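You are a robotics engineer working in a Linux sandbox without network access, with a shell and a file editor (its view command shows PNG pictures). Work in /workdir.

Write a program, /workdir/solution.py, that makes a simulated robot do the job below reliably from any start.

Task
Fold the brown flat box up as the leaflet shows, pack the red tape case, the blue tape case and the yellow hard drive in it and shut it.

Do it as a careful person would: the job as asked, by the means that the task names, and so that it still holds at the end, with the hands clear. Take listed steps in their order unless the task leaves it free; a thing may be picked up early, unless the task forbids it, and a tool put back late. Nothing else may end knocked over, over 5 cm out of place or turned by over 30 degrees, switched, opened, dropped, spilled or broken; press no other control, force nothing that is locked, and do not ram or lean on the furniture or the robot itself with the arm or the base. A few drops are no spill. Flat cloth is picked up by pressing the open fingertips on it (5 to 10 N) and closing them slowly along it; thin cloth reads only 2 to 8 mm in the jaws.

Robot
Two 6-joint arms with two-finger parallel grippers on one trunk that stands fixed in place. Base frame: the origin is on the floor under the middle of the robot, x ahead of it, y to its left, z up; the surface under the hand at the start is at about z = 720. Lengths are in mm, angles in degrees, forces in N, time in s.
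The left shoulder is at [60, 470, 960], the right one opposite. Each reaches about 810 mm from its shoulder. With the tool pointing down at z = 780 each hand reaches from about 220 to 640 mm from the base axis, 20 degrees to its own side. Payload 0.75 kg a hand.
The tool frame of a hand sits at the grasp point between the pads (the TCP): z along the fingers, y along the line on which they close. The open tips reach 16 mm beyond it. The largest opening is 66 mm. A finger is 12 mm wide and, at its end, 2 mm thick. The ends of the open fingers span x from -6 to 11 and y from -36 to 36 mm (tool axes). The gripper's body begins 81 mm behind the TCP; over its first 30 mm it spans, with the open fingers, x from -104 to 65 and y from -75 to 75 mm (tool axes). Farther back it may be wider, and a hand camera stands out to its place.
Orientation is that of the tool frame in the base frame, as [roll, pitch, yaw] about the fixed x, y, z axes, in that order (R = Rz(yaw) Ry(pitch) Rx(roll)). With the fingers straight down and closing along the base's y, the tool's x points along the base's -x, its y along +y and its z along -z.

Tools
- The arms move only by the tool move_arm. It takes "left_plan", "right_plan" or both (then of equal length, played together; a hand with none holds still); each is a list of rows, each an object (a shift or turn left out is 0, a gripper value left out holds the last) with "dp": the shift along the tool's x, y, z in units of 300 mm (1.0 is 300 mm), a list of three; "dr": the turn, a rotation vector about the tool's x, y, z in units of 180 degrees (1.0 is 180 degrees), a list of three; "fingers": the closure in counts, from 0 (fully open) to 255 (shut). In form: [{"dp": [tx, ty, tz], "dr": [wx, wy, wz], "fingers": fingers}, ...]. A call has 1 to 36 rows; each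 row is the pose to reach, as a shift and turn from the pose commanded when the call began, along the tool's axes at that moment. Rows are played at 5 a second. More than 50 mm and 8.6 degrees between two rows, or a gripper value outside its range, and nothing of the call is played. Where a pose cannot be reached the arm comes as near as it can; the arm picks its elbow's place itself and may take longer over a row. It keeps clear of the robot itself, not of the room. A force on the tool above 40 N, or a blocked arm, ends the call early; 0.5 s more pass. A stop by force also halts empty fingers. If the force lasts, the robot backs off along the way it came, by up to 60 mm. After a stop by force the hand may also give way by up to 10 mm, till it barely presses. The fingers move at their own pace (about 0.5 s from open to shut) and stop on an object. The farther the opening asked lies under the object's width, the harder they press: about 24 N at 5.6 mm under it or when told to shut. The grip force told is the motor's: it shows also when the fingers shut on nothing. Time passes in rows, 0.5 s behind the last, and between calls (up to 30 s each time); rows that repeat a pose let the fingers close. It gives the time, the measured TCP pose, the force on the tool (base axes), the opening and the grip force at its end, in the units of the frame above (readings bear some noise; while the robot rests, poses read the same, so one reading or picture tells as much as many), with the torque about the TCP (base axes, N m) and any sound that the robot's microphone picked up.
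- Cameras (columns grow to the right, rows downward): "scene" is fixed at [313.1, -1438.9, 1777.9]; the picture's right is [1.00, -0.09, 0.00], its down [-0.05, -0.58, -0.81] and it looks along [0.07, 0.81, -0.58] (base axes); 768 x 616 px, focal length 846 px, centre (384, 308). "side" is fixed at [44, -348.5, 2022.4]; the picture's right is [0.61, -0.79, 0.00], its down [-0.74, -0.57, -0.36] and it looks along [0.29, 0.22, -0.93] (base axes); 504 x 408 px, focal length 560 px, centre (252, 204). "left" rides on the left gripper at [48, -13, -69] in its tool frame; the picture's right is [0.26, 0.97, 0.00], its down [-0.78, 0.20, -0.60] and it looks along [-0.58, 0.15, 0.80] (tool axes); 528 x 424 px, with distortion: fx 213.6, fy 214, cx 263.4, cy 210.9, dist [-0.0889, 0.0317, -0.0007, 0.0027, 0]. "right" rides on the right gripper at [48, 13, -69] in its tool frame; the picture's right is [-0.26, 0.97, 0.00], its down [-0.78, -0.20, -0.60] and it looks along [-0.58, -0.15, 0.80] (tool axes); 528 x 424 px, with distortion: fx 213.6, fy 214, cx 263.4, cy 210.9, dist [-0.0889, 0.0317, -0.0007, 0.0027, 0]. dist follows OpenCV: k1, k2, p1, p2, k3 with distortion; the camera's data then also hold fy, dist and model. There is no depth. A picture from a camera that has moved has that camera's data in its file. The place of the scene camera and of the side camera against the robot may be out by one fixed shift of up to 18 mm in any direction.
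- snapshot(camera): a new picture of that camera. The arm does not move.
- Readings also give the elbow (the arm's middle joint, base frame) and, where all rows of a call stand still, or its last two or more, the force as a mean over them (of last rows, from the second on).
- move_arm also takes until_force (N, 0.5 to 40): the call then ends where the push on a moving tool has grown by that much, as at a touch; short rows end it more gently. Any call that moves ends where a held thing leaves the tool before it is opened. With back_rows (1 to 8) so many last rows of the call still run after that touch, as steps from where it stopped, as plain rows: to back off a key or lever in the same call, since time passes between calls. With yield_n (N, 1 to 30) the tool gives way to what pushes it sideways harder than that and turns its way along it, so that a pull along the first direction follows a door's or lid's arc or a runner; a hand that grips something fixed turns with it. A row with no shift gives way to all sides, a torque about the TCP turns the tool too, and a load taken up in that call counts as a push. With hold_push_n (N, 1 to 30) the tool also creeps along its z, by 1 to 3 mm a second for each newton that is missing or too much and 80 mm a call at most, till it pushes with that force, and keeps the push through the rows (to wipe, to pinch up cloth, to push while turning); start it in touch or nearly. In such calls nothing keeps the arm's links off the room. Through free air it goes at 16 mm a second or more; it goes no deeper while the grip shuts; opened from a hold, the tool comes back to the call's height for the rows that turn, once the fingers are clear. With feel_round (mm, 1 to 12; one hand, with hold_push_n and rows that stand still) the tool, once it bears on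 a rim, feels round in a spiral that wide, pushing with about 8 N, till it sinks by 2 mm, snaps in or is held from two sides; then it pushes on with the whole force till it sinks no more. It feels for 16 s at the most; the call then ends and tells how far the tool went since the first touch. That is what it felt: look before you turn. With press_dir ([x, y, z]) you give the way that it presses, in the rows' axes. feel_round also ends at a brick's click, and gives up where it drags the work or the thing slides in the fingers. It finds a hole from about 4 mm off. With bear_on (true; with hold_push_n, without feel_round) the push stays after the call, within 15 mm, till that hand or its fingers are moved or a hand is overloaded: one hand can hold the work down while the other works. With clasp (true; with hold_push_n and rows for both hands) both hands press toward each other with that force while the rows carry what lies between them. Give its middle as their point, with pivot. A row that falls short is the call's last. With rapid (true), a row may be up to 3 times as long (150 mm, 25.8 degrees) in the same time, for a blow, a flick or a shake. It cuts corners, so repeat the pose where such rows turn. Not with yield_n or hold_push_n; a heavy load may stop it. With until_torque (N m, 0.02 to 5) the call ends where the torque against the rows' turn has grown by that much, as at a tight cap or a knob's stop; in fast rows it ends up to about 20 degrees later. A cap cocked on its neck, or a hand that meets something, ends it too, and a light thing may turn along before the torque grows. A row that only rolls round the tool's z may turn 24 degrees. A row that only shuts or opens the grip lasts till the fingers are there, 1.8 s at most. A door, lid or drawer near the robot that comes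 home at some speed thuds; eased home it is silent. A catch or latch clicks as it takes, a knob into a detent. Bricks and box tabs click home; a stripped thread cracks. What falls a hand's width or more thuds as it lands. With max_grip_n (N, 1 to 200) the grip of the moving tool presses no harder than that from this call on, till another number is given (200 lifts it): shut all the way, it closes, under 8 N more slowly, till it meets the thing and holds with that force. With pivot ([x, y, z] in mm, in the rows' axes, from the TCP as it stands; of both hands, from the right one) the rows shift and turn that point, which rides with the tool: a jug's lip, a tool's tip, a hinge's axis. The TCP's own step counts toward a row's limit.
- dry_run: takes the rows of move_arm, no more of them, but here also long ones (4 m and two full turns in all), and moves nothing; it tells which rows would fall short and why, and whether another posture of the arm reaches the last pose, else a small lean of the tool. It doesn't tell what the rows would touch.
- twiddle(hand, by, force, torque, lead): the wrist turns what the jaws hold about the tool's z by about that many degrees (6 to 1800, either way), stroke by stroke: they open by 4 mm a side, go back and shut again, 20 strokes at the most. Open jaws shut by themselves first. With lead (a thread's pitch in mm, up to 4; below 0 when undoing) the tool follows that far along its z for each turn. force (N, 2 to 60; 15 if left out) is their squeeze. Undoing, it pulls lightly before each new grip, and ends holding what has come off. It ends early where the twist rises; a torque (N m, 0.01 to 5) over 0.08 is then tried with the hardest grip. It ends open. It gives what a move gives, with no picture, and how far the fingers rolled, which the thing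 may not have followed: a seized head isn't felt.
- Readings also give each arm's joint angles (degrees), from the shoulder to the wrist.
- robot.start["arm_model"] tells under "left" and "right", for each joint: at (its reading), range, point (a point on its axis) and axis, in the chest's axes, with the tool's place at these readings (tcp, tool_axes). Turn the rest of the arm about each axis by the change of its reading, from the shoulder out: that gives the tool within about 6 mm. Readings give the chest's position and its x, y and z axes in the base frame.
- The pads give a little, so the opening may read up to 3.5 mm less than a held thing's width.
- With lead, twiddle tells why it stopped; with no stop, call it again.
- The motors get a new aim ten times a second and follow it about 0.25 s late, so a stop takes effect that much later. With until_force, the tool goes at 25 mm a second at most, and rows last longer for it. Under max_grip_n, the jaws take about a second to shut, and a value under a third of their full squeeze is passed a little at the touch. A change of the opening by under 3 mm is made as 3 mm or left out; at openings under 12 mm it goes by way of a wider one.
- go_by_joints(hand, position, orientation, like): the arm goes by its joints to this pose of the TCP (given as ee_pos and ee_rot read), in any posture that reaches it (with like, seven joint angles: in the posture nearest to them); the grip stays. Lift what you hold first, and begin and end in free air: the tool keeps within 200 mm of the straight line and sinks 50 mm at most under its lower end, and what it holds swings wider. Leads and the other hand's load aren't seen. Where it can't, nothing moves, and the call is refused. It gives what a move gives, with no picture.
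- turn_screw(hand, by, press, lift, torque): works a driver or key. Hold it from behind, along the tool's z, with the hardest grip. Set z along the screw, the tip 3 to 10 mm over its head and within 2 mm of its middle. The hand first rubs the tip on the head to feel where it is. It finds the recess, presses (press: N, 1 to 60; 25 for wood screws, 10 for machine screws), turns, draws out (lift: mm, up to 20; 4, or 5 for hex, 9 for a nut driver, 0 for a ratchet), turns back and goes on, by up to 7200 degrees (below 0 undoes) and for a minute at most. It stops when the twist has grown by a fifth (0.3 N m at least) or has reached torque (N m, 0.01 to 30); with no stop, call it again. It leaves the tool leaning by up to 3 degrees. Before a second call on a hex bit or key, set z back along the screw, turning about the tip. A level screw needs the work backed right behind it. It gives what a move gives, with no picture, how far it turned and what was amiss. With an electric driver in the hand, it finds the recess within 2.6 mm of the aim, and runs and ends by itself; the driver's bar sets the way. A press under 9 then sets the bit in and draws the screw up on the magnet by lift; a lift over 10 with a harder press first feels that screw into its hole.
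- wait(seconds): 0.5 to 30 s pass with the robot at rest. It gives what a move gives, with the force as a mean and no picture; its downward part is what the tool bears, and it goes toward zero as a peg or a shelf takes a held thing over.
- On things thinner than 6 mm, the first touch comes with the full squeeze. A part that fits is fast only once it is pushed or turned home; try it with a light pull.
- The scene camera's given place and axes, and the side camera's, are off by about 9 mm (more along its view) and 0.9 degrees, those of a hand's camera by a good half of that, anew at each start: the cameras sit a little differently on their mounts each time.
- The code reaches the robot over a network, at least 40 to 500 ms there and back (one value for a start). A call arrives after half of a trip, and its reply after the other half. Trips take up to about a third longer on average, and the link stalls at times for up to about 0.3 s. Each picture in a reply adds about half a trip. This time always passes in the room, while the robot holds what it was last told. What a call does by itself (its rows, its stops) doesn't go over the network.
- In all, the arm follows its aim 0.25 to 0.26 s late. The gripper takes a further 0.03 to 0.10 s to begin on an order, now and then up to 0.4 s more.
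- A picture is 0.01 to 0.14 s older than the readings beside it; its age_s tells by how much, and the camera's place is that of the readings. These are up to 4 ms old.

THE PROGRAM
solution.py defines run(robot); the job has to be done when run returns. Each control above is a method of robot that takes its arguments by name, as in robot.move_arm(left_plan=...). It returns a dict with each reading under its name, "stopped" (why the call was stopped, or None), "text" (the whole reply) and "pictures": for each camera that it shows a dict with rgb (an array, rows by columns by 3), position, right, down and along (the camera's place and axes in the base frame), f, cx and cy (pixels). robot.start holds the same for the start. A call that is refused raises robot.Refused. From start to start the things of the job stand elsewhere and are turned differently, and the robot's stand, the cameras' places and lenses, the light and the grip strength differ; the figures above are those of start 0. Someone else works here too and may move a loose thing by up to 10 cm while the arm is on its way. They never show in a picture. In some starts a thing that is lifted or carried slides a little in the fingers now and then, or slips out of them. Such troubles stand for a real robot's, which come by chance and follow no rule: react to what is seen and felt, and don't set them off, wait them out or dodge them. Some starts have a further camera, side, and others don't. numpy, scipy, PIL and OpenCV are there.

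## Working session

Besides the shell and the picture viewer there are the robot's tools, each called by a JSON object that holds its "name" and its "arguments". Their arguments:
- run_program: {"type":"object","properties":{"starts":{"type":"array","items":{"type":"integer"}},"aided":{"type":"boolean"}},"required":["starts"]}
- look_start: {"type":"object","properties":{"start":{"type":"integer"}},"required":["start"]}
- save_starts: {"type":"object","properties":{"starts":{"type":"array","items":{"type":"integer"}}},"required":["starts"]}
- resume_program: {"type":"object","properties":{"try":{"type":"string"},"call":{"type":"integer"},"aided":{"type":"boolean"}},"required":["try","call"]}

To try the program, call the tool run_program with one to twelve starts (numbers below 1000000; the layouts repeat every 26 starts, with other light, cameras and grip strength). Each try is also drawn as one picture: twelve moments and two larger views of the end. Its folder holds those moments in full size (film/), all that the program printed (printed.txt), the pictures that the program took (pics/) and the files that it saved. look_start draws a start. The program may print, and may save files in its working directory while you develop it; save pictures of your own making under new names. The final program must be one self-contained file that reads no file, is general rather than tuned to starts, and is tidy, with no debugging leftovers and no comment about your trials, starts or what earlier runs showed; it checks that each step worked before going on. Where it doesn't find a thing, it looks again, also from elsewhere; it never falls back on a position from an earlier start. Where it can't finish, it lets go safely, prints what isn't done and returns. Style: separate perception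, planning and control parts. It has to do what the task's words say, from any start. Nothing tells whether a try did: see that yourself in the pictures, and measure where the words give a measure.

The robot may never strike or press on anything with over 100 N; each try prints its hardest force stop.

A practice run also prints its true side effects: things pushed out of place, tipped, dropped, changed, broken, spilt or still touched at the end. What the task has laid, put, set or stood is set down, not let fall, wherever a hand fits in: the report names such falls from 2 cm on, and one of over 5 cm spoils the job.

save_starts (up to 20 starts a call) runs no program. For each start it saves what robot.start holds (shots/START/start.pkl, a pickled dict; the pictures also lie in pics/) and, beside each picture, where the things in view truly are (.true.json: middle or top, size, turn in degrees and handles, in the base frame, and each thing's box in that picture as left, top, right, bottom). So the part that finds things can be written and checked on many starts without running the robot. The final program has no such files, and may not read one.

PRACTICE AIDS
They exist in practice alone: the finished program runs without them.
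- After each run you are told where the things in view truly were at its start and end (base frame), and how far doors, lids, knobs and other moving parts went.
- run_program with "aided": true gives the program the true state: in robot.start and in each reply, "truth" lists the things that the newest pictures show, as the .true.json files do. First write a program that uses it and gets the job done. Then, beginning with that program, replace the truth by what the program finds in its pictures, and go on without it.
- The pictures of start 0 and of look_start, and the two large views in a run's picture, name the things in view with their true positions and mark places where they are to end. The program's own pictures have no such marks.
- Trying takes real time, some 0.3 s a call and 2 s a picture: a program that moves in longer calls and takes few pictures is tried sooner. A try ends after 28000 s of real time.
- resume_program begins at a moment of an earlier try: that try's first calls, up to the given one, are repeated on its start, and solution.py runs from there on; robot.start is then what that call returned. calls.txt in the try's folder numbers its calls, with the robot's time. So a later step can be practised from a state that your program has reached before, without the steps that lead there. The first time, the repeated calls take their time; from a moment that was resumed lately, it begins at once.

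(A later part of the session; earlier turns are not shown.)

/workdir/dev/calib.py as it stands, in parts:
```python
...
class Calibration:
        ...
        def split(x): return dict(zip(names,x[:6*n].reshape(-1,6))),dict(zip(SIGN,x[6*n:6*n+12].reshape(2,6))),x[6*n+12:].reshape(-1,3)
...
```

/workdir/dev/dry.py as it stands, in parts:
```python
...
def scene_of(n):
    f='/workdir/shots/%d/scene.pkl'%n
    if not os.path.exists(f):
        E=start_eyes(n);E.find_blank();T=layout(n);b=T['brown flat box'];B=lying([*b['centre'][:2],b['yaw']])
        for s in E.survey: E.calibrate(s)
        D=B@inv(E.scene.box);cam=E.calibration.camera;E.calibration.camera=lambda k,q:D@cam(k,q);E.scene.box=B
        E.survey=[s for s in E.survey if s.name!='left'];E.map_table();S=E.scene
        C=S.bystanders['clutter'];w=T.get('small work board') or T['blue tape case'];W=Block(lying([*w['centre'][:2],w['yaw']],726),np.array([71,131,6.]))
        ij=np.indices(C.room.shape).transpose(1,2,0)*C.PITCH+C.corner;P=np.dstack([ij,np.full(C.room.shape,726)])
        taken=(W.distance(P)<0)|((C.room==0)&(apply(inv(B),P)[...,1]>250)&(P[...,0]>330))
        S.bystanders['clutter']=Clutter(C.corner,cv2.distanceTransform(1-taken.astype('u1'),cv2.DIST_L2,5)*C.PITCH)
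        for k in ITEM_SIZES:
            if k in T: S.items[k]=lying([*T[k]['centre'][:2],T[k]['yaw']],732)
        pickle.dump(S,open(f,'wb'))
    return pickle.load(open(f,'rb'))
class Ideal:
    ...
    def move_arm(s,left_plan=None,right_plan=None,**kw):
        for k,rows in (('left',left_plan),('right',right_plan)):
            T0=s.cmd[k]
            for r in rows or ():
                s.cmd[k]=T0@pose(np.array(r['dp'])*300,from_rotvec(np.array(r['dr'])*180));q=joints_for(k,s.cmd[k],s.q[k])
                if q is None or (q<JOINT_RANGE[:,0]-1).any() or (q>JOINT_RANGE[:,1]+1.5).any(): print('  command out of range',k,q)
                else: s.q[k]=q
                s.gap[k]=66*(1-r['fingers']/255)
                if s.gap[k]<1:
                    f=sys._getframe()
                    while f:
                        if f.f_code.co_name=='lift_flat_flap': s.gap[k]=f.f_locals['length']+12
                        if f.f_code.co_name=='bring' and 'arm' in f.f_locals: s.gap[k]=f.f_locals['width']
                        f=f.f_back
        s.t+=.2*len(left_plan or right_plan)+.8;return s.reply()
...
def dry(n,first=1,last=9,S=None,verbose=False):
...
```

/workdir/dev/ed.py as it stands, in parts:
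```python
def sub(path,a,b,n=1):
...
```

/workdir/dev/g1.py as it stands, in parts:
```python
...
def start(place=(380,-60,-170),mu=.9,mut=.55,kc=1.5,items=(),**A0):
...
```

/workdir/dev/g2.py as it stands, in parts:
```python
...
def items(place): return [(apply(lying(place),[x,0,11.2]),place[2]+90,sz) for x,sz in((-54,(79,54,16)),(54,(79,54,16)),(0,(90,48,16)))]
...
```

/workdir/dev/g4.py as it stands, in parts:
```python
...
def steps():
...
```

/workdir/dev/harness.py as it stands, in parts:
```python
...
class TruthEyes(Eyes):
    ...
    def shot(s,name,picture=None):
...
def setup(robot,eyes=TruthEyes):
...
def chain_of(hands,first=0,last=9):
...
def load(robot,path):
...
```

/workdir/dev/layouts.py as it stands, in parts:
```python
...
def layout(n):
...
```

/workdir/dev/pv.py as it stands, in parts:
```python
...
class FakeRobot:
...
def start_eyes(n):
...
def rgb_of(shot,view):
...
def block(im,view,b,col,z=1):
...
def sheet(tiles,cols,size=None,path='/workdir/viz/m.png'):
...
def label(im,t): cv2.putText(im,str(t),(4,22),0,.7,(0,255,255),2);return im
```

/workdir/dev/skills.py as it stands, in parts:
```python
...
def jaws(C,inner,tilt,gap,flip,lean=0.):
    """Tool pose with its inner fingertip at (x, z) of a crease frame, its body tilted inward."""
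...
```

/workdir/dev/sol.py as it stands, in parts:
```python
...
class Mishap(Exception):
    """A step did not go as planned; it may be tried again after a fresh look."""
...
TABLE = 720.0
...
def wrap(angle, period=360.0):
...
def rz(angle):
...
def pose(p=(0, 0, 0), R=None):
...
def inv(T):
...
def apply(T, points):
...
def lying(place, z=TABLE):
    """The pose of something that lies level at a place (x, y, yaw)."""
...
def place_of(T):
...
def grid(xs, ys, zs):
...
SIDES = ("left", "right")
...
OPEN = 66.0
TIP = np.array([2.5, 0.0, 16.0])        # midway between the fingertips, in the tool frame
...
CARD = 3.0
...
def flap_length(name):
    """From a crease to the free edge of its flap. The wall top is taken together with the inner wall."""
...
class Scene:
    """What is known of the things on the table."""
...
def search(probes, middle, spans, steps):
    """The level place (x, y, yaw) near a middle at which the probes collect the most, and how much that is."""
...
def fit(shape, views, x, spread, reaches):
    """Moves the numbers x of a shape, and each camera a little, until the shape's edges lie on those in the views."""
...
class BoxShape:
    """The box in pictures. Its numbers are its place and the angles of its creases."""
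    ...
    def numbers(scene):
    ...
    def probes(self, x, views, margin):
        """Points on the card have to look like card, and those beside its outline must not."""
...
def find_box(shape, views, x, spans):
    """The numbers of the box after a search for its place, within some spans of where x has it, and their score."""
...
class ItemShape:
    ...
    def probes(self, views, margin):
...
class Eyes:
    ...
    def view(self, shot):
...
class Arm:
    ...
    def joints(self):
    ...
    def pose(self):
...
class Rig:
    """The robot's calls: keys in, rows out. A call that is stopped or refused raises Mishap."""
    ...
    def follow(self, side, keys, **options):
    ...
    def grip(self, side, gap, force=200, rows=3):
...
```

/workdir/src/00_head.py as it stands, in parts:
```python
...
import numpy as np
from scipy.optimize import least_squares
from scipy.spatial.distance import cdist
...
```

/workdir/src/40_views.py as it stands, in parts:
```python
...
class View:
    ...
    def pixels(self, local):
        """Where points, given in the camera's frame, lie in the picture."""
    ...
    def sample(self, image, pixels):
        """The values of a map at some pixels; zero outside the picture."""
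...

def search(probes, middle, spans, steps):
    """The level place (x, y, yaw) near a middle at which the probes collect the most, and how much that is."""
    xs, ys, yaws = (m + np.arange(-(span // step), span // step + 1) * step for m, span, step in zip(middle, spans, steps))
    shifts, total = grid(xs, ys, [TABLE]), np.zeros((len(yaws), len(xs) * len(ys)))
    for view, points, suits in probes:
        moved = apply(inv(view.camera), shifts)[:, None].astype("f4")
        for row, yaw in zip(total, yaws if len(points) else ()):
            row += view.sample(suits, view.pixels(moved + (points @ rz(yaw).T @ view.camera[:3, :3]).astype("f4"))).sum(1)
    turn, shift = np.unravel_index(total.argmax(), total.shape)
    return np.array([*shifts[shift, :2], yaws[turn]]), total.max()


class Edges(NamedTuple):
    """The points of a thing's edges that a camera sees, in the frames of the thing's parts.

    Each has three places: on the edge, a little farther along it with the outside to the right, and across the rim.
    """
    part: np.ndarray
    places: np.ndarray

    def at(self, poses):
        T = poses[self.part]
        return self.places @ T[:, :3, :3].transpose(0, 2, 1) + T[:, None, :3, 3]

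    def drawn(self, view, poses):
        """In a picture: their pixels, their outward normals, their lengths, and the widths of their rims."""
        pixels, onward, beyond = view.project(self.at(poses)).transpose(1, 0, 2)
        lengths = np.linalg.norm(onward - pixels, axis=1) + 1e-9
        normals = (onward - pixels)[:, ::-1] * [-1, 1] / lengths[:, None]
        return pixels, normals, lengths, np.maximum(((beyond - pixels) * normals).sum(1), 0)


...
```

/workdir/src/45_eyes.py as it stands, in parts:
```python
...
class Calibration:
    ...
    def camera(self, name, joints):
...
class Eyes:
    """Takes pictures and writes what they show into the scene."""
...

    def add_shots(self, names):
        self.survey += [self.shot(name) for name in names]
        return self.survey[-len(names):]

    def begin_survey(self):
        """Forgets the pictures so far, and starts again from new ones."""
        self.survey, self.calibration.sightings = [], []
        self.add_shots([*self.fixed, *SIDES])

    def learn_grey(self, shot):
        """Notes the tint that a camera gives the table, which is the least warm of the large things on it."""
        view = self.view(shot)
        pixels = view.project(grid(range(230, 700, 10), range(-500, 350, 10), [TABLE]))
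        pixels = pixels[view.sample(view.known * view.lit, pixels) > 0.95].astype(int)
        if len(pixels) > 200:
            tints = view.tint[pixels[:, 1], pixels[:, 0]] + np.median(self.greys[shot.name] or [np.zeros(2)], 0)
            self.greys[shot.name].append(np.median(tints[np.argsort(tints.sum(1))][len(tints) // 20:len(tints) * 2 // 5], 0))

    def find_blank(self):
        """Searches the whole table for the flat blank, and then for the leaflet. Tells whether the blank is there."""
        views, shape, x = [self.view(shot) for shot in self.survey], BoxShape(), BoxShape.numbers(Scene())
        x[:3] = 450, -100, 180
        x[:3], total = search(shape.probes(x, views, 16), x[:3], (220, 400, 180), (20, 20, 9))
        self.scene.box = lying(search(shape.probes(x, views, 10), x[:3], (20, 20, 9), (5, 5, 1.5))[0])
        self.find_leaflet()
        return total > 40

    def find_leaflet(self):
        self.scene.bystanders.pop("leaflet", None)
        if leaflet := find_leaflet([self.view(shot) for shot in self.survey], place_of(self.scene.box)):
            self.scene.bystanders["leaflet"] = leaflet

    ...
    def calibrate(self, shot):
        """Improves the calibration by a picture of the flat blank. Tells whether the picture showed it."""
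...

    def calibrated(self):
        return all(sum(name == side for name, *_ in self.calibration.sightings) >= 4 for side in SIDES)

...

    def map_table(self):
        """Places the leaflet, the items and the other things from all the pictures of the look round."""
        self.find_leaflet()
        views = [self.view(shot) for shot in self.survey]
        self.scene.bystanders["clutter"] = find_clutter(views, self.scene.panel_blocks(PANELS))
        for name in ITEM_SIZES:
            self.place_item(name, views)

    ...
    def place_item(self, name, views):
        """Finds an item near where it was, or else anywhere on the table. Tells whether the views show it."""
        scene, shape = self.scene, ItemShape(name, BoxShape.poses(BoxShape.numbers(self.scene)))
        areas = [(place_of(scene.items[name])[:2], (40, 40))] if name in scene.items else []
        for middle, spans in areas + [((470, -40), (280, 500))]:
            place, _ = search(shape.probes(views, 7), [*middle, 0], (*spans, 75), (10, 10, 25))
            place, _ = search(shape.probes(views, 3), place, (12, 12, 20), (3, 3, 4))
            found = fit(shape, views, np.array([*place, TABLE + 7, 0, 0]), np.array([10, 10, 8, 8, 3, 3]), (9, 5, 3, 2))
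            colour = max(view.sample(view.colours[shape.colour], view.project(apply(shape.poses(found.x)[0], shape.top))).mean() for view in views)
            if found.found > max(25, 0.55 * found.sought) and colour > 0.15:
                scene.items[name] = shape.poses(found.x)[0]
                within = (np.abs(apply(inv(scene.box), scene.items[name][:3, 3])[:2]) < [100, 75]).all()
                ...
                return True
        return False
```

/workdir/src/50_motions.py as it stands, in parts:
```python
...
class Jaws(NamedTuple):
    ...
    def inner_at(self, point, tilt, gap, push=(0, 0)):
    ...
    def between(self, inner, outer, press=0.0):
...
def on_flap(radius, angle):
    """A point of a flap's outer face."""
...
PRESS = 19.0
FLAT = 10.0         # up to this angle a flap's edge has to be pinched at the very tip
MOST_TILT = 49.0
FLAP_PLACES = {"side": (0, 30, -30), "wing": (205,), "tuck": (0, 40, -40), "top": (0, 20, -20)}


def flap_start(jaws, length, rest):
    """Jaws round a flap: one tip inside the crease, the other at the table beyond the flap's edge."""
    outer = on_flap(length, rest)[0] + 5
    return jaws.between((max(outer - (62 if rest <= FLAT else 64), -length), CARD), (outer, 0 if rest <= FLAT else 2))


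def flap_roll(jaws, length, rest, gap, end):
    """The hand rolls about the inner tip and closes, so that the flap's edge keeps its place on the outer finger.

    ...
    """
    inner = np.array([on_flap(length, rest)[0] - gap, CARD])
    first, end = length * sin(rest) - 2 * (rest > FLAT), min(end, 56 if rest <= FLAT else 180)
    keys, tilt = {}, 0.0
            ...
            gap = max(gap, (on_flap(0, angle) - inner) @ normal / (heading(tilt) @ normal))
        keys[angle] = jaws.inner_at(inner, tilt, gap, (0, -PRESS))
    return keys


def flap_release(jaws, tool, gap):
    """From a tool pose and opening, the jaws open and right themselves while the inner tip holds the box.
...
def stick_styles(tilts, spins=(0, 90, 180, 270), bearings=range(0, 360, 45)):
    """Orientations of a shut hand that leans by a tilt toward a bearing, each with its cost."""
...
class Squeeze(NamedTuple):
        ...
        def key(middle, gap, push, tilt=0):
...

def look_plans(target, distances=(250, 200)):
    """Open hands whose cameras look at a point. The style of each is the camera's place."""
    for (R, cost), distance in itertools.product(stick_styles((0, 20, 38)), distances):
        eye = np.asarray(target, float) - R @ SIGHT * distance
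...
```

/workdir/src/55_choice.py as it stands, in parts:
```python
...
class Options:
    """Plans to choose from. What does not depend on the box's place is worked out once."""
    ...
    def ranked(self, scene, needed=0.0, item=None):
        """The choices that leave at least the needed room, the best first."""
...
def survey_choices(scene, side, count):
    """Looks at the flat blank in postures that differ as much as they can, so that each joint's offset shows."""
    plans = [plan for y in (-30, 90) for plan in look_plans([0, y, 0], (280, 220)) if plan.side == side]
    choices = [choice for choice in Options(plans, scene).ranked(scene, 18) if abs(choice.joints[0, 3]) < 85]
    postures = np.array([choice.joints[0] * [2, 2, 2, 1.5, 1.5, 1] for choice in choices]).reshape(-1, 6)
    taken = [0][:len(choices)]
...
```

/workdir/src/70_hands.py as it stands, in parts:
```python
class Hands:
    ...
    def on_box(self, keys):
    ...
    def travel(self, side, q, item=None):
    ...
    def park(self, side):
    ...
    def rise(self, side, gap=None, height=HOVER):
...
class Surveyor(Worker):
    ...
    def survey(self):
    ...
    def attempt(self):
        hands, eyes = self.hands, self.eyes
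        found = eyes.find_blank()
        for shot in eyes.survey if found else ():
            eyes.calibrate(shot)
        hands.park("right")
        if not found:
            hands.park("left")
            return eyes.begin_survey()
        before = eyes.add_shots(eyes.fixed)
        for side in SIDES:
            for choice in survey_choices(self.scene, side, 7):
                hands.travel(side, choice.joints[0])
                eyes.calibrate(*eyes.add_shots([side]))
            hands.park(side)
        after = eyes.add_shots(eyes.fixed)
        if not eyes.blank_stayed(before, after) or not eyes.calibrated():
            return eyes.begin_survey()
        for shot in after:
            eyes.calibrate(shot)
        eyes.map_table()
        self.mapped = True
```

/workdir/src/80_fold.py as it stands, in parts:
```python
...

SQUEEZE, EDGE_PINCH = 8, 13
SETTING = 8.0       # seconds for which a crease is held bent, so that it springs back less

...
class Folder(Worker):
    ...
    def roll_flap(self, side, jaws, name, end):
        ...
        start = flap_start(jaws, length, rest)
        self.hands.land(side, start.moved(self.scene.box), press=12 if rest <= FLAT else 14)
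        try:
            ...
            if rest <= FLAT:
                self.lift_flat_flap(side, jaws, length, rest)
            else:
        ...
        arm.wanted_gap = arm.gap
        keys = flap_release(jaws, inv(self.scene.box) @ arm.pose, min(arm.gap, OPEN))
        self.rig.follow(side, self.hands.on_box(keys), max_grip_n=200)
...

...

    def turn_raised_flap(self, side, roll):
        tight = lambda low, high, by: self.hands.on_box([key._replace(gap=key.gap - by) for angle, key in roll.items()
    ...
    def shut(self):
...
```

View /workdir/viz/m.png

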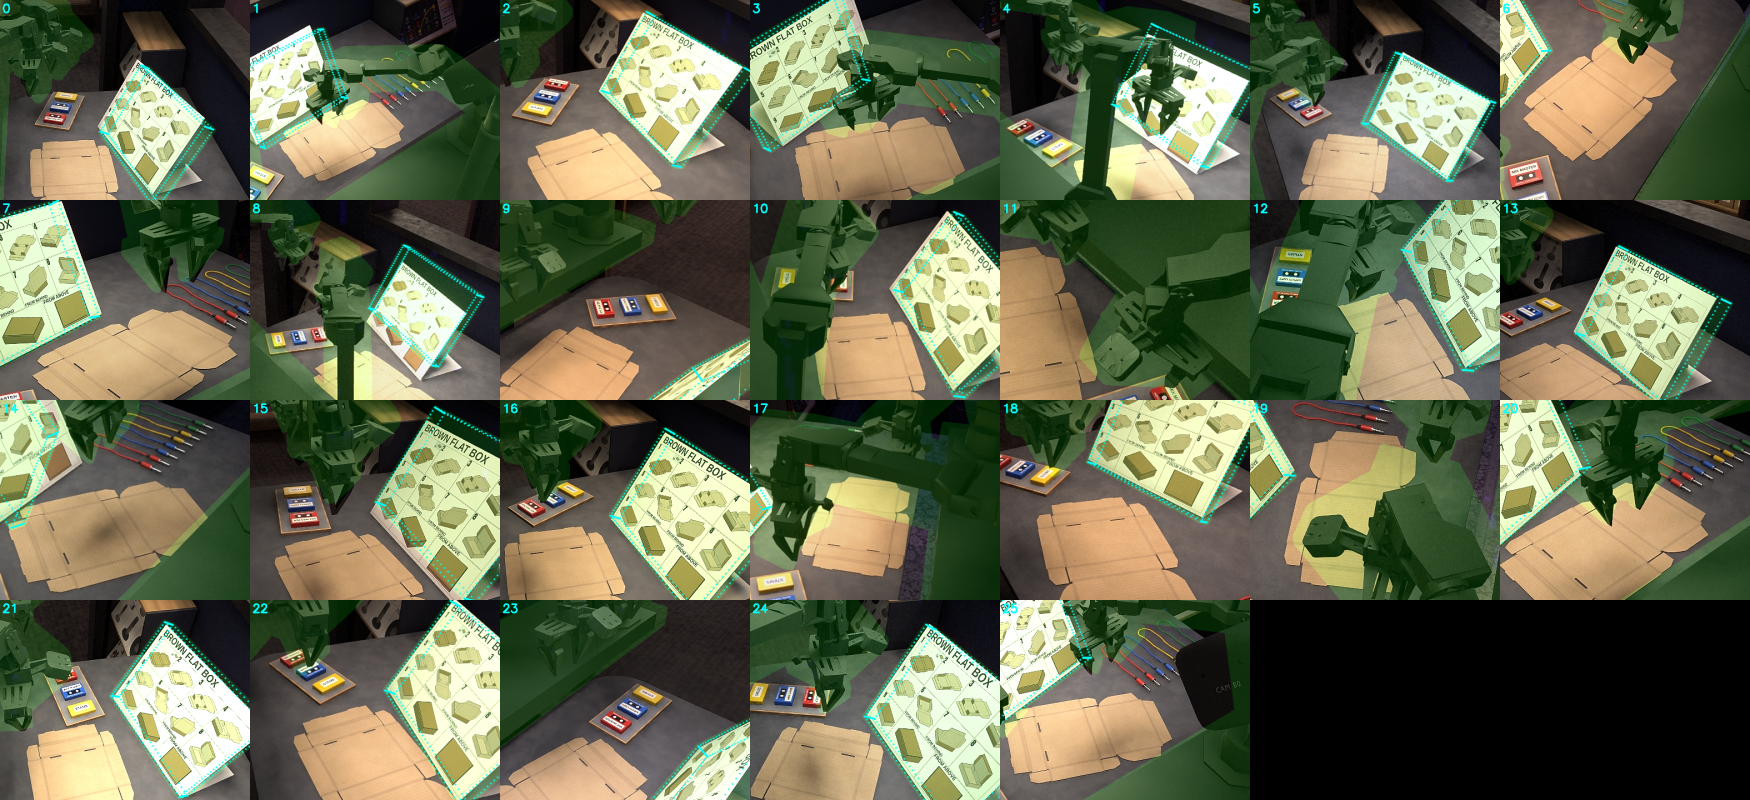

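```bash
cd /workdir/dev; export OMP_NUM_THREADS=1 OPENBLAS_NUM_THREADS=1; cat > t5.py <<'E'
from pv import *
tiles=[]
for n in (4,8,15,17):
    E=start_eyes(n);views=[E.view(s) for s in E.survey];print(n,{k:np.round(v,2) for k,v in E.greys.items()})
    b=layout(n)['brown flat box'];x=BoxShape.numbers(Scene());x[:3]=450,-100,180
    P=BoxShape().probes(x,views,16);print(search(P,x[:3],(220,400,180),(20,20,9)),[len(p.points) for p in P],search(P,[*b['centre'][:2],b['yaw']],(0,0,0),(1,1,1)))
    for s,v in zip(E.survey,views):
        im=np.dstack([v.card*v.plain*255,v.bare*140,(1-v.known)*120]).astype('u1');tiles.append(label(im,'%d %s'%(n,s.name)))
sheet(tiles,4,(330,265))
E
python3 t5.py
```

```text
4 {'scene': array([[0., 0.]]), 'right': array([[ 0. , -0.1]]), 'left': array([[0., 0.]]), 'side': array([[ 0.1, -0. ]])}
(array([ 350., -340.,  333.]), np.float64(39.572240591049194)) [76, 76, 76, 76, 76, 76, 76, 76, 76, 76, 76, 76] (array([ 410., -228.,  158.]), np.float64(47.09836935997009))
8 {'scene': array([[0.1, 0. ]]), 'right': array([[0.1, 0. ]]), 'left': array([[0.1, 0.1]]), 'side': array([[0., 0.]])}
(array([ 450., -120.,  180.]), np.float64(38.44294321537018)) [76, 76, 76, 76, 76, 76, 76, 76, 76, 76, 76, 76] (array([ 451., -119., -178.]), np.float64(38.091333627700806))
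15 {'scene': array([[0.1, 0. ]]), 'right': array([[0., 0.]]), 'left': array([[0.1, 0.1]]), 'side': array([[0.1, 0.1]])}
(array([ 630., -160.,   99.]), np.float64(1.0200653076171875)) [76, 76, 76, 76, 76, 76, 76, 76, 76, 76, 76, 76] (array([ 462., -174., -171.]), np.float64(-8.100535154342651))
17 {'scene': array([[0.1, 0.1]]), 'right': array([[0.1, 0. ]]), 'left': array([[0.1, 0.1]]), 'side': array([[0.1, 0.1]])}
(array([ 430., -220.,    9.]), np.float64(32.330081820487976)) [76, 76, 76, 76, 76, 76, 76, 76, 76, 76, 76, 76] (array([ 400.,  -77., -178.]), np.float64(2.166370391845703))
```

View /workdir/viz/m.png

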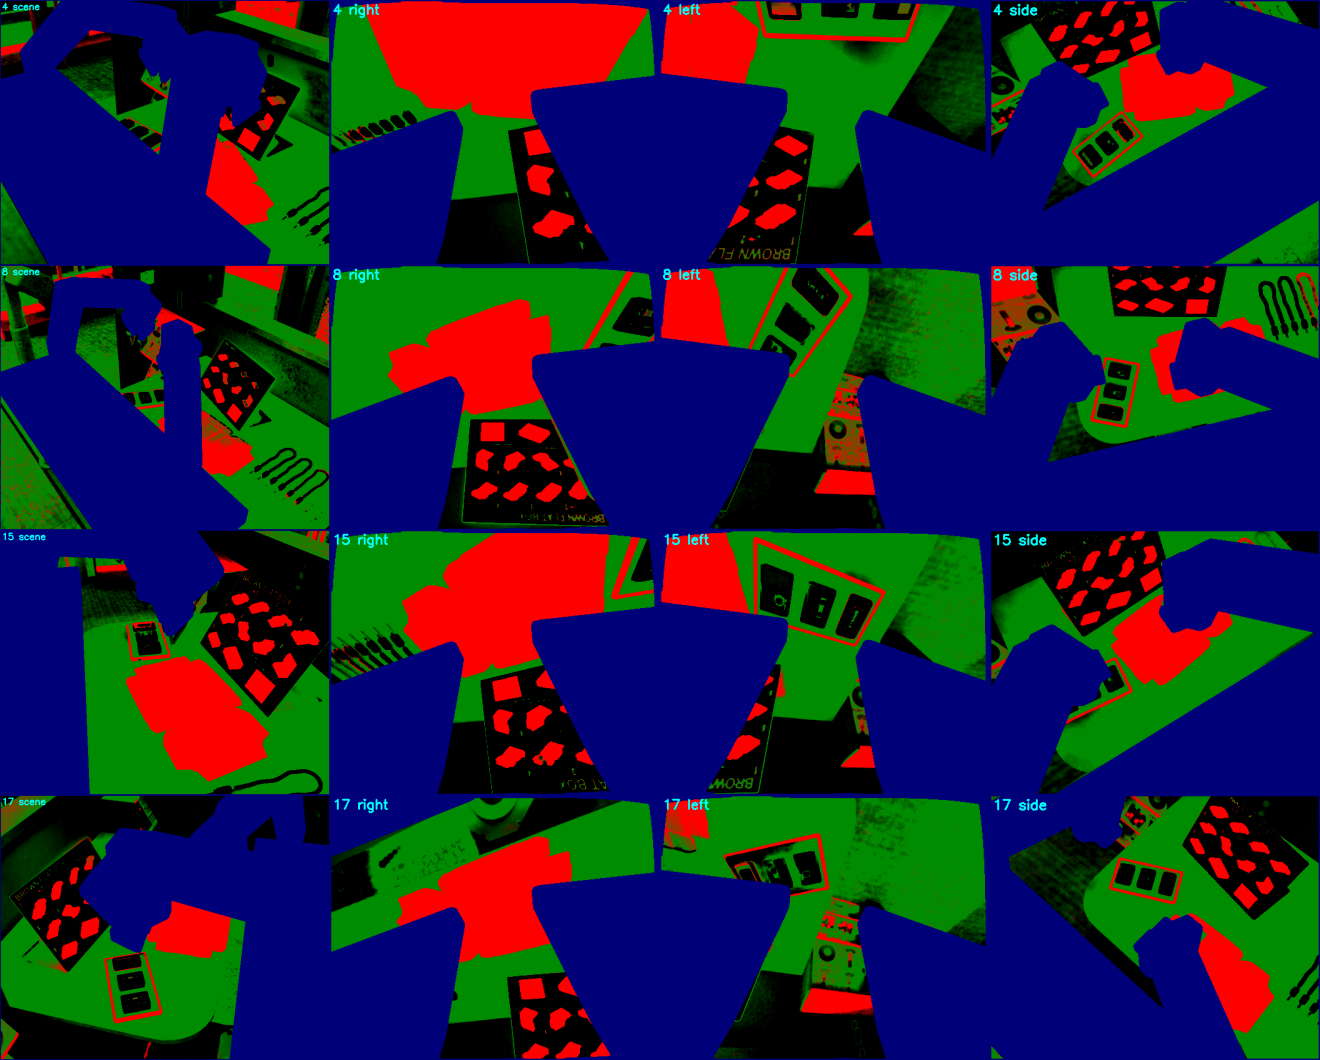

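```bash
cd /workdir/dev; export OMP_NUM_THREADS=1 OPENBLAS_NUM_THREADS=1; cat > /tmp/e1.py <<'E'
from ed import *
sub('src/00_head.py','from scipy.optimize','from scipy.ndimage import maximum_filter\nfrom scipy.optimize')
between('src/40_views.py','def search(','class Edges','''def search(probes, middle, spans, steps, play=0):
    """The level place (x, y, yaw) near a middle at which the probes collect the most, and how much that is.

    The views may disagree on the place by 'play' steps.
    """
    xs, ys, yaws = (m + np.arange(-(span // step), span // step + 1) * step for m, span, step in zip(middle, spans, steps))
    shifts, totals = grid(xs, ys, [TABLE]).reshape(len(xs), len(ys), 3), {}
    for view, points, suits in probes:
        moved = apply(inv(view.camera), shifts).reshape(-1, 1, 3).astype("f4")
        for row, yaw in zip(totals.setdefault(view, np.zeros((len(yaws), len(moved)))), yaws if len(points) else ()):
            row += view.sample(suits, view.pixels(moved + (points @ rz(yaw).T @ view.camera[:3, :3]).astype("f4"))).sum(1)
    totals = np.reshape(list(totals.values()), (-1, len(yaws), len(xs), len(ys)))
    total = (0.2 * totals + 0.8 * maximum_filter(totals, (1, 1, 2 * play + 1, 2 * play + 1))).sum(0)
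    turn, i, j = np.unravel_index(total.argmax(), total.shape)
    return np.array([*shifts[i, j, :2], yaws[turn]]), total.max()


''')
between('src/45_eyes.py','    def find_blank(','    def find_leaflet','''    def find_blank(self):
        """Searches the whole table for the flat blank and for the leaflet. Tells whether the blank is there."""
        views, shape, x = [self.view(shot) for shot in self.survey], BoxShape(), BoxShape.numbers(Scene())
        x[:3] = 450, -100, 180
        self.scene.box = lying(search(shape.probes(x, views, 14), x[:3], (220, 400, 180), (15, 15, 7.5), play=2)[0])
        self.find_leaflet()
        seen = [self.calibrate(shot) for shot in self.survey]
        self.find_leaflet()
        return any(seen)

''')
sub('src/70_hands.py','''        for shot in eyes.survey if found else ():
            eyes.calibrate(shot)
''','')
sub('src/50_motions.py','def look_plans(target, distances=(250, 200)):','def look_plans(target, distances=(250, 200), tilts=(0, 20, 38)):')
sub('src/50_motions.py','itertools.product(stick_styles((0, 20, 38)), distances)','itertools.product(stick_styles(tilts), distances)')
between('src/55_choice.py','    plans = [plan for y in (-30, 90)','    postures =','''    for ys, distances, tilts in (((-30, 90), (280, 220), (0, 20, 38)), ((-100, -30), (330, 280, 220), (20, 38, 52))):
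        plans = [plan for y in ys for plan in look_plans([0, y, 0], distances, tilts) if plan.side == side]
        choices = [choice for choice in Options(plans, scene).ranked(scene, 18) if abs(choice.joints[0, 3]) < 85]
        if len(choices) > 3 * count:
            break
''')
E
PYTHONPATH=.:$PYTHONPATH python3 /tmp/e1.py; python3 build.py; cat > t4.py <<'E'
from pv import *
import multiprocessing as mp
def one(a):
    n,drop=a
    d=pickle.load(open(f'/workdir/shots/{n}/start.pkl','rb'))
    if drop: d['pictures'].pop('side',None)
    E=Eyes(Rig(FakeRobot(d)),Scene(),d);t=time.process_time();ok=E.find_blank();S=E.scene;t=time.process_time()-t
    b=layout(n)['brown flat box'];L=S.bystanders.get('leaflet')
    return '%s %s %s %s n%d %s t%.0f'%('' if ok else 'FAIL',wrap(place_of(S.box)-[*b['centre'][:2],b['yaw']]).round(),''.join(k[0][:2]+' ' for k in E.calibration.sightings),L and (inv(S.box)@L.pose)[:2,3].round(),len(d['pictures']),[len(survey_choices(S,s,70)) for s in SIDES] if not drop else '',t)
r=mp.Pool(2).map(one,[(n,k) for n in range(26) for k in (0,1)])
for n in range(26): print(n,r[2*n],'|',r[2*n+1])
E
python3 t4.py
```

```text
0  [-4. -5.  1.] sc ri si  [-273.  -78.] n4 [65, 70] t3 |  [-1. -4.  0.] sc ri  [-273.  -76.] n3  t3
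1  [-3. -0. -0.] sc ri le si  [-272.  -57.] n4 [70, 70] t4 |  [-4.  0.  0.] sc ri le  [-274.  -54.] n3  t3
2  [-12.   3.   0.] sc ri le si  [-309. -137.] n4 [46, 70] t4 |  [-13.   3.   0.] sc ri le  [-307. -137.] n3  t3
3  [-4. -2.  0.] sc ri le si  [-295.  -67.] n4 [70, 70] t4 |  [-2. -2.  0.] sc ri le  [-306.  -70.] n3  t3
4  [ 7. -3.  0.] sc ri si  [-211. -206.] n4 [32, 70] t4 |  [ 5. -6.  0.] sc ri  [-358. -114.] n3  t2
5  [11. -4. -0.] sc ri si  [-269. -189.] n4 [26, 70] t3 |  [10. -3. -0.] sc ri  [-266. -194.] n3  t2
6  [ 9. -1. -0.] sc ri si  [-274. -161.] n4 [49, 70] t4 |  [ 9. -2. -1.] sc ri  [-278. -160.] n3  t3
7  [-5.  1.  1.] sc ri si  [-269.  -97.] n4 [70, 70] t4 |  [-6. -0.  1.] sc ri  [-271.  -94.] n3  t3
8  [  5. -13.  -0.] ri si  [-320.  -37.] n4 [70, 70] t3 |  [  2. -12.   0.] ri  [-328.  -35.] n3  t3
9  [-8. 11. -0.] sc ri si  [-290.   26.] n4 [70, 70] t4 |  [-7. 10. -0.] sc ri  [-290.   35.] n3  t3
10  [-1.  6. -0.] sc ri si  [-259.  -87.] n4 [70, 70] t4 |  [-5. 10.  0.] sc ri  [-254.  -86.] n3  t3
11  [-0. -3.  0.] sc ri si  [-255. -147.] n4 [70, 70] t4 |  [ 1. -3.  0.] sc ri  [-256. -146.] n3  t3
12  [-3.  6. -0.] sc ri si  [-277.  -79.] n4 [70, 70] t4 |  [-1.  6. -0.] sc ri  [-277.  -79.] n3  t3
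13  [6. 4. 1.] sc ri le si  [-260.   65.] n4 [68, 70] t4 |  [6. 4. 1.] sc ri le  [-261.   60.] n3  t3
14  [-1. -3. -0.] sc ri le si  [-242. -143.] n4 [38, 70] t4 |  [-1. -2. -0.] sc ri le  [-352.  -87.] n3  t3
15  [11. -6.  1.] sc ri si  [-274.   -7.] n4 [60, 70] t4 |  [ 9. -7.  1.] sc ri  [-272.  -13.] n3  t3
16  [-6. -1. -0.] sc ri si  [-316.    9.] n4 [70, 70] t4 |  [-3. -5. -1.] sc ri  [-319.    8.] n3  t3
17  [ 8. -8. -1.] sc ri si  [-407. -114.] n4 [70, 70] t3 |  [ 7. -7. -1.] sc ri  [-409. -112.] n3  t3
18  [ 5.  2. -0.] sc ri si  [-239. -259.] n4 [24, 70] t4 |  [ 5.  0. -0.] sc ri  [-240. -259.] n3  t3
19  [-3. -5. -0.] sc ri le si  [-338.  -10.] n4 [34, 70] t4 |  [-3. -6. -0.] sc ri le  [-339.   -7.] n3  t3
20  [-9. -0.  0.] sc ri si  [-277.  -29.] n4 [70, 70] t4 |  [-10.   2.   1.] sc ri  [-278.  -27.] n3  t3
21  [ 7. -8.  0.] sc ri le si  [-318.  -70.] n4 [70, 70] t4 |  [ 8. -9.  0.] sc ri le  [-318.  -72.] n3  t3
22  [ 6. -6.  0.] sc ri le si  [-249.   13.] n4 [70, 70] t4 |  [ 7. -7.  0.] sc ri le  [-249.   12.] n3  t3
23  [-1.  1. -0.] sc ri le si  [-232. -182.] n4 [68, 70] t3 |  [-0.  1. -0.] sc ri le  [-232. -180.] n3  t3
24  [ 5. -3.  0.] sc ri si  [-273. -127.] n4 [70, 70] t3 |  [ 3. -2.  1.] sc ri  [-268. -127.] n3  t2
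25  [ 4. -7. -0.] sc ri le si  [-279.  -79.] n4 [37, 70] t4 |  [  3. -12.  -1.] sc ri le  [-288.  -81.] n3  t3
```

```bash
cd /workdir/dev; export OMP_NUM_THREADS=1 OPENBLAS_NUM_THREADS=1; cat > t5.py <<'E'
from pv import *
tiles=[]
for n in (4,8,14,17):
    E=start_eyes(n);E.find_blank();L=E.scene.bystanders.pop('leaflet');views=[E.view(s) for s in E.survey]
    L2=find_leaflet(views[:3],place_of(E.scene.box))
    for s,v in zip(E.survey,views):
        if s.name=='left': continue
        im=rgb_of(s,v);block(im,v,L,(0,255,255));block(im,v,L2,(255,0,0));tiles.append(label(im,'%d %s'%(n,s.name)))
sheet(tiles,3,(440,350))
E
python3 t5.py
```

```text
(no output)
```

View /workdir/viz/m.png

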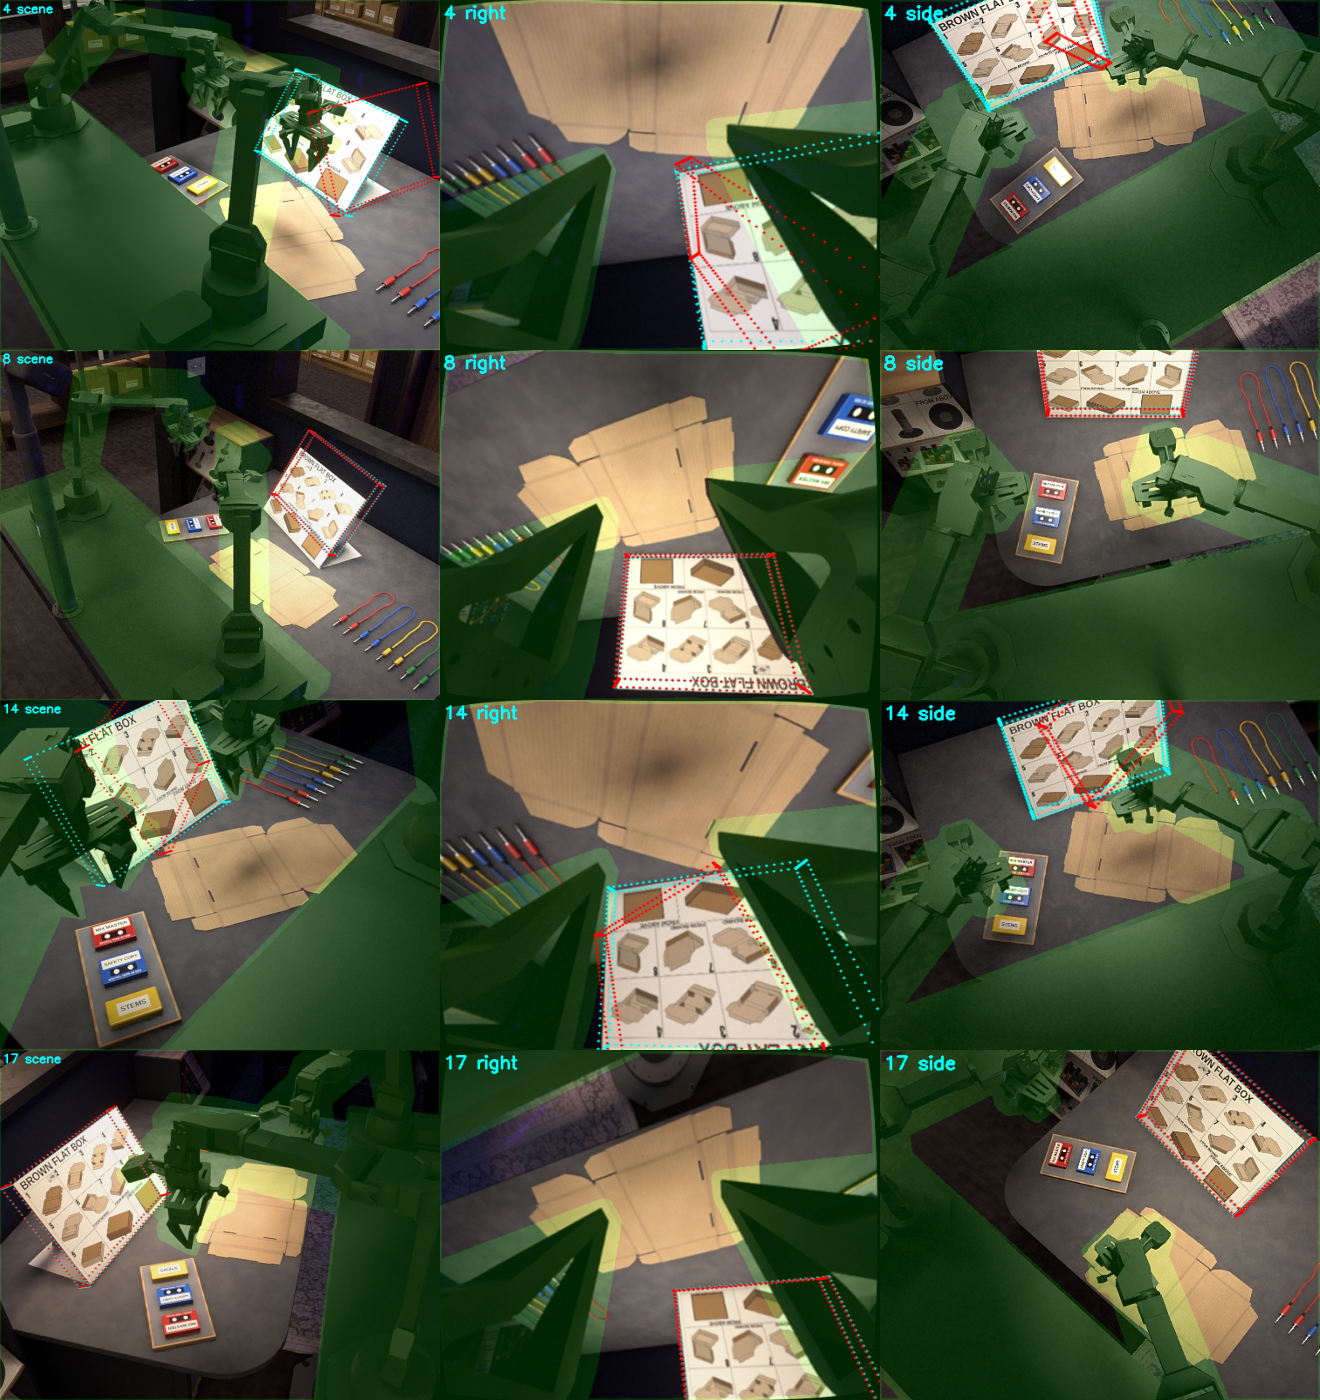

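```bash
cd /workdir/dev; export OMP_NUM_THREADS=1 OPENBLAS_NUM_THREADS=1; cat > /tmp/e1.py <<'E'
from ed import *
between('src/70_hands.py','''        found = eyes.find_blank()''','''        eyes.map_table()''','''        found = eyes.find_blank()
        for side in SIDES:
            hands.park(side)
        if not found:
            return eyes.begin_survey()
        eyes.calibrate_by(*eyes.fixed)
        eyes.find_leaflet()
        for side in SIDES:
            for choice in survey_choices(self.scene, side, 7):
                hands.travel(side, choice.joints[0])
                eyes.calibrate_by(side)
            hands.park(side)
        eyes.calibrate_by(*eyes.fixed)
        if not eyes.blank_stayed() or not eyes.calibrated():
            return eyes.begin_survey()
''')
between('src/45_eyes.py','    def add_shots','    def learn_grey','''    def begin_survey(self):
        """Forgets the pictures so far, and starts again from new ones."""
        self.survey, self.calibration.sightings = [self.shot(name) for name in self.calibration.mounts], []

''')
between('src/45_eyes.py','    def calibrated','    def map_table','''    def calibrate_by(self, *cameras):
        for name in cameras:
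            self.survey.append(self.shot(name))
            self.calibrate(self.survey[-1])

    def calibrated(self):
        return all(sum(name == side for name, *_ in self.calibration.sightings) >= 4 for side in SIDES)

    def blank_stayed(self):
        """Whether the blank lies in the same place in all pictures from each fixed camera."""
        for name in self.fixed:
            views, x = [self.view(shot) for shot in self.survey if shot.name == name], BoxShape.numbers(self.scene)
            places = [x[:3] for x, score in (find_box(BoxShape(), [view], x, (110, 110, 24)) for view in views) if score > 25]
            if places and np.ptp(places, axis=0).max() > 7:
                return False
        return True

''')
between('src/45_eyes.py','''            place, _ = search(shape.probes(views, 7)''','''            colour = max''','''            fits = []
            for yaw in (0, 90):
                place, _ = search(shape.probes(views, 7), [*middle, yaw], (*spans, 30), (10, 10, 30))
                place, _ = search(shape.probes(views, 3), place, (12, 12, 24), (3, 3, 4))
                fits.append(fit(shape, views, np.array([*place, TABLE + 7, 0, 0]), np.array([10, 10, 8, 8, 3, 3]), (9, 5, 3, 2)))
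            found = max(fits, key=lambda found: 2 * found.found - found.sought)
''')
between('src/50_motions.py','FLAP_PLACES =','def flap_roll','''FLAP_PLACES = {"side": (0, 30, -30), "wing": (205,), "tuck": (0, 40, -40), "top": (0, 20, -20)}


def flap_start(jaws, length, rest):
    """Jaws round a flap: one tip inside the crease, the other at the table beyond the flap's edge."""
    outer = on_flap(length, rest)[0] + 5
    return jaws.between((-7, CARD), (outer, 0)) if rest <= FLAT else jaws.between((max(outer - 64, -length), CARD), (outer, 2))


''')
sub('src/50_motions.py','min(end, 56 if rest <= FLAT else 180)','rest + 46 if rest <= FLAT else end')
sub('src/50_motions.py','keys[angle] = jaws.inner_at(inner, tilt, gap, (0, -PRESS))','keys[angle] = jaws.inner_at(inner, tilt, gap, (-4, -PRESS - 2) if rest <= FLAT else (0, -PRESS))')
sub('src/80_fold.py','SQUEEZE, EDGE_PINCH = 8, 13\n','''SQUEEZE, EDGE_PINCH = 8, 11
PINCH_DEPTHS = {"side": 4.0, "top": 4.0, "wing": 5.0, "tuck": 6.0}     # a flat flap is held by jaws so much narrower
''')
sub('src/80_fold.py','press=12 if rest <= FLAT else 14','press=9 if rest <= FLAT else 14')
sub('src/80_fold.py','self.lift_flat_flap(side, jaws, length, rest)','self.lift_flat_flap(side, jaws, name, rest)')
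between('src/80_fold.py','''        keys = flap_release(jaws, inv''','''    def turn_raised''','''        if arm.gap > 14 or rest > FLAT:
            keys = flap_release(jaws, inv(self.scene.box) @ arm.pose, min(arm.gap, OPEN))
            self.rig.follow(side, self.hands.on_box(keys), max_grip_n=200)
        self.hands.rise(side)

    def lift_flat_flap(self, side, jaws, name, rest):
        """The jaws feel for the edge gently, and then keep their opening, so that they cannot snap shut."""
        arm, length = self.rig.arms[side], flap_length(name)
        self.rig.grip(side, 0, force=EDGE_PINCH, rows=1)
        if arm.gap < length - 5:
            raise Mishap("the finger missed the edge")
        keys = self.hands.on_box(flap_roll(jaws, length, rest, arm.gap, 180).values())
        out = (self.scene.box @ jaws.crease)[:3, 0]
        shift = pose(out * ((apply(arm.pose, TIP) - apply(keys[0].pose, TIP)) @ out))
        self.scene.box, keys = shift @ self.scene.box, [key.moved(shift) for key in keys]
        self.rig.follow(side, keys[:2], turn=3, fingers=False)
        if arm.gap < length - 6:
            raise Mishap("the edge slipped")
        arm.wanted_gap = arm.gap - PINCH_DEPTHS[name.split()[-1]]
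        self.rig.follow(side, keys[2:], turn=9, fingers=False, max_grip_n=200)

''')
sub('dev/dry.py',"f.f_locals['length']+12","f.f_locals['length']+5")
sub('dev/dry.py',"""        E=start_eyes(n);E.find_blank();T=layout(n);b=T['brown flat box'];B=lying([*b['centre'][:2],b['yaw']])
        for s in E.survey: E.calibrate(s)
""","""        E=start_eyes(n);E.find_blank();T=layout(n);b=T['brown flat box'];B=lying([*b['centre'][:2],b['yaw']])
""")
sub('dev/dry.py',"E.survey=[s for s in E.survey if s.name!='left'];E.map_table();S=E.scene","L=E.scene.bystanders['leaflet'];E.survey=[s for s in E.survey if s.name!='left'];E.map_table();S=E.scene;S.bystanders['leaflet']=L._replace(pose=D@L.pose)")
E
PYTHONPATH=.:$PYTHONPATH python3 /tmp/e1.py; python3 build.py; rm /workdir/shots/*/scene.pkl; cat > /workdir/solution.py <<'E'
import sys; sys.path.insert(0,'/workdir/dev')
from harness import *
@guard
def run(robot):
    chain_of(setup(robot),0,9)
E
python3 t1.py | cut -c1-200; time python3 dry.py 4 15
```

```text
22
red tape case [420. 100.  75.] 179.9733322672546 [417. 100.  71.] [412.2  96.7  69.4 733.6   0.9   0.1] 303 656 [406. 112. 160.]
blue tape case [430. 180. -25.] 144.45290705561638 [433. 186. -21.] [433.1 192.5 -20.5 733.1  -0.3  -0.8] 417 463 [435. 192. 160.]
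yellow hard drive [460. 270. -25.] 106.65982258319855 [463. 267. -21.] [463.6 274.8 -21.1 730.8  -2.3  -3.3] 251 362 [465. 272. 160.]
 4 FAIL sim 148 cpu 28 in:turn the right back ear in: no hand can get at the work|STOP could not turn the right back ear in
15 ok sim 974 cpu 33 up:  slide r [ 448. -176.  189.] by [-15.   0. -16.]| in:  slide r [ 421. -175.  173.] by [-30.   0.   8.]  slide r [ 391. -175.  181.] by [-75.   0.   8.]| wall:  slide r [ 318. -185.  189.] by [ 45.  30. -48.]| flaps:  slide r [ 363. -155.  141.] by [45.  0. 40.]| ears:  slide r [ 386. -157.  181.] by [-45.  45.  24.]| box:turn 138.28678550211333
real	0m33.601s
user	0m58.319s
sys	0m2.245s
```

{"name": "run_program", "arguments": {"starts": [5], "aided": true}}

```text
start 5: the program ran to its end; ended at 1022 s after 773 calls; force stops 0; side effects: none; picture: runs/057_start5/film.png
truly, at the start (base frame, mm): brown flat box middle [481.0, -235.0, 721.0], turned 154.0 degrees; red tape case middle [437.0, 91.0, 740.0], turned -158.0 degrees; brown flat box inside top [481.0, -236.0, 723.0], turned 154.0 degrees; blue tape case middle [405.0, 170.0, 740.0], turned -158.0 degrees; yellow hard drive middle [373.0, 248.0, 740.0], turned -158.0 degrees; brown flat box right front ear middle [415.0, -91.0, 721.0], turned to -0.0 degrees (shut 90.0, open 0.0); brown flat box right side middle [371.0, -181.0, 721.0], turned to 0.0 degrees (shut 90.0, open 0.0); brown flat box front wall middle [524.0, -147.0, 721.0], turned to -0.0 degrees (shut 90.0, open 0.0); brown flat box wall top middle [535.0, -124.0, 721.0], turned to -0.0 degrees (shut 90.0, open 0.0); brown flat box right back ear middle [328.0, -269.0, 721.0], turned to 0.0 degrees (shut 90.0, open 0.0); brown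 flat box inner wall middle [546.0, -102.0, 721.0], turned to 0.0 degrees (shut 90.0, open 0.0); brown flat box back wall middle [438.0, -323.0, 721.0], turned to -0.0 degrees (shut 90.0, open 0.0); small work board middle [405.0, 170.0, 726.0], turned -158.0 degrees; brown flat box right lid wing middle [295.0, -360.0, 721.0], turned to 0.0 degrees (shut 90.0, open 0.0); brown flat box left front ear middle [636.0, -198.0, 721.0], turned to -0.0 degrees (shut 90.0, open 0.0); brown flat box left side middle [592.0, -289.0, 721.0], turned to 0.0 degrees (shut 90.0, open 0.0)
truly, at the end (base frame, mm): brown flat box middle [364.0, -120.0, 721.0], turned -169.0 degrees; brown flat box inside top [365.0, -122.0, 723.0], turned -169.0 degrees; brown flat box right back ear middle [303.0, -207.0, 743.0], turned to 89.3 degrees (shut 90.0, open 0.0); brown flat box back wall middle [379.0, -197.0, 743.0], turned to 87.2 degrees (shut 90.0, open 0.0); brown flat box right lid wing middle [270.0, -144.0, 745.0], turned to 90.9 degrees (shut 90.0, open 0.0); brown flat box right side middle [265.0, -140.0, 743.0], turned to 89.7 degrees (shut 90.0, open 0.0); brown flat box lid middle [366.0, -127.0, 761.0], turned to 95.4 degrees (shut 90.0, open 0.0); small work board middle [405.0, 170.0, 726.0], turned -158.0 degrees; red synthesiser plug middle [541.0, -514.0, 727.0], turned -90.0 degrees; red synthesiser plug middle [541.0, -556.0, 727.0], turned -90.0 degrees; blue synthesiser plug middle [541.0, -598.0, 727.0], turned -90.0 degrees; brown flat box wall top middle [350.0, -48.0, 765.0], turned to 84.3 degrees (shut 90.0, open 0.0); brown flat box left side middle [464.0, -101.0, 743.0], turned to 89.9 degrees (shut 90.0, open 0.0); brown flat box lid flap middle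 [352.0, -56.0, 741.0], turned to 82.3 degrees (shut 90.0, open 0.0); brown flat box inner wall middle [351.0, -51.0, 744.0], turned to 96.3 degrees (shut 90.0, open 0.0); blue synthesiser plug middle [541.0, -640.0, 727.0], turned -90.0 degrees
truly, parts that move: brown flat box right front ear turns from 90 (shut) to 0 (open) degrees: -0 at the start, -65.2 to 124.8 on the way, 89.5 at the end; brown flat box right side turns from 90 (shut) to 0 (open) degrees: 0 at the start, 0 to 156.5 on the way, 89.7 at the end; brown flat box front wall turns from 90 (shut) to 0 (open) degrees: -0 at the start, -0.8 to 90.6 on the way, 89.4 at the end; brown flat box wall top turns from 90 (shut) to 0 (open) degrees: -0 at the start, -0 to 117.9 on the way, 84.3 at the end; brown flat box right back ear turns from 90 (shut) to 0 (open) degrees: 0 at the start, -65.2 to 168.9 on the way, 89.3 at the end; brown flat box inner wall turns from 90 (shut) to 0 (open) degrees: 0 at the start, -1.4 to 102.2 on the way, 96.3 at the end; brown flat box back wall turns from 90 (shut) to 0 (open) degrees: -0 at the start, -0.7 to 90.6 on the way, 87.2 at the end; brown flat box right lid wing turns from 90 (shut) to 0 (open) degrees: 0 at the start, 0 to 158.7 on the way, 90.9 at the end
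```

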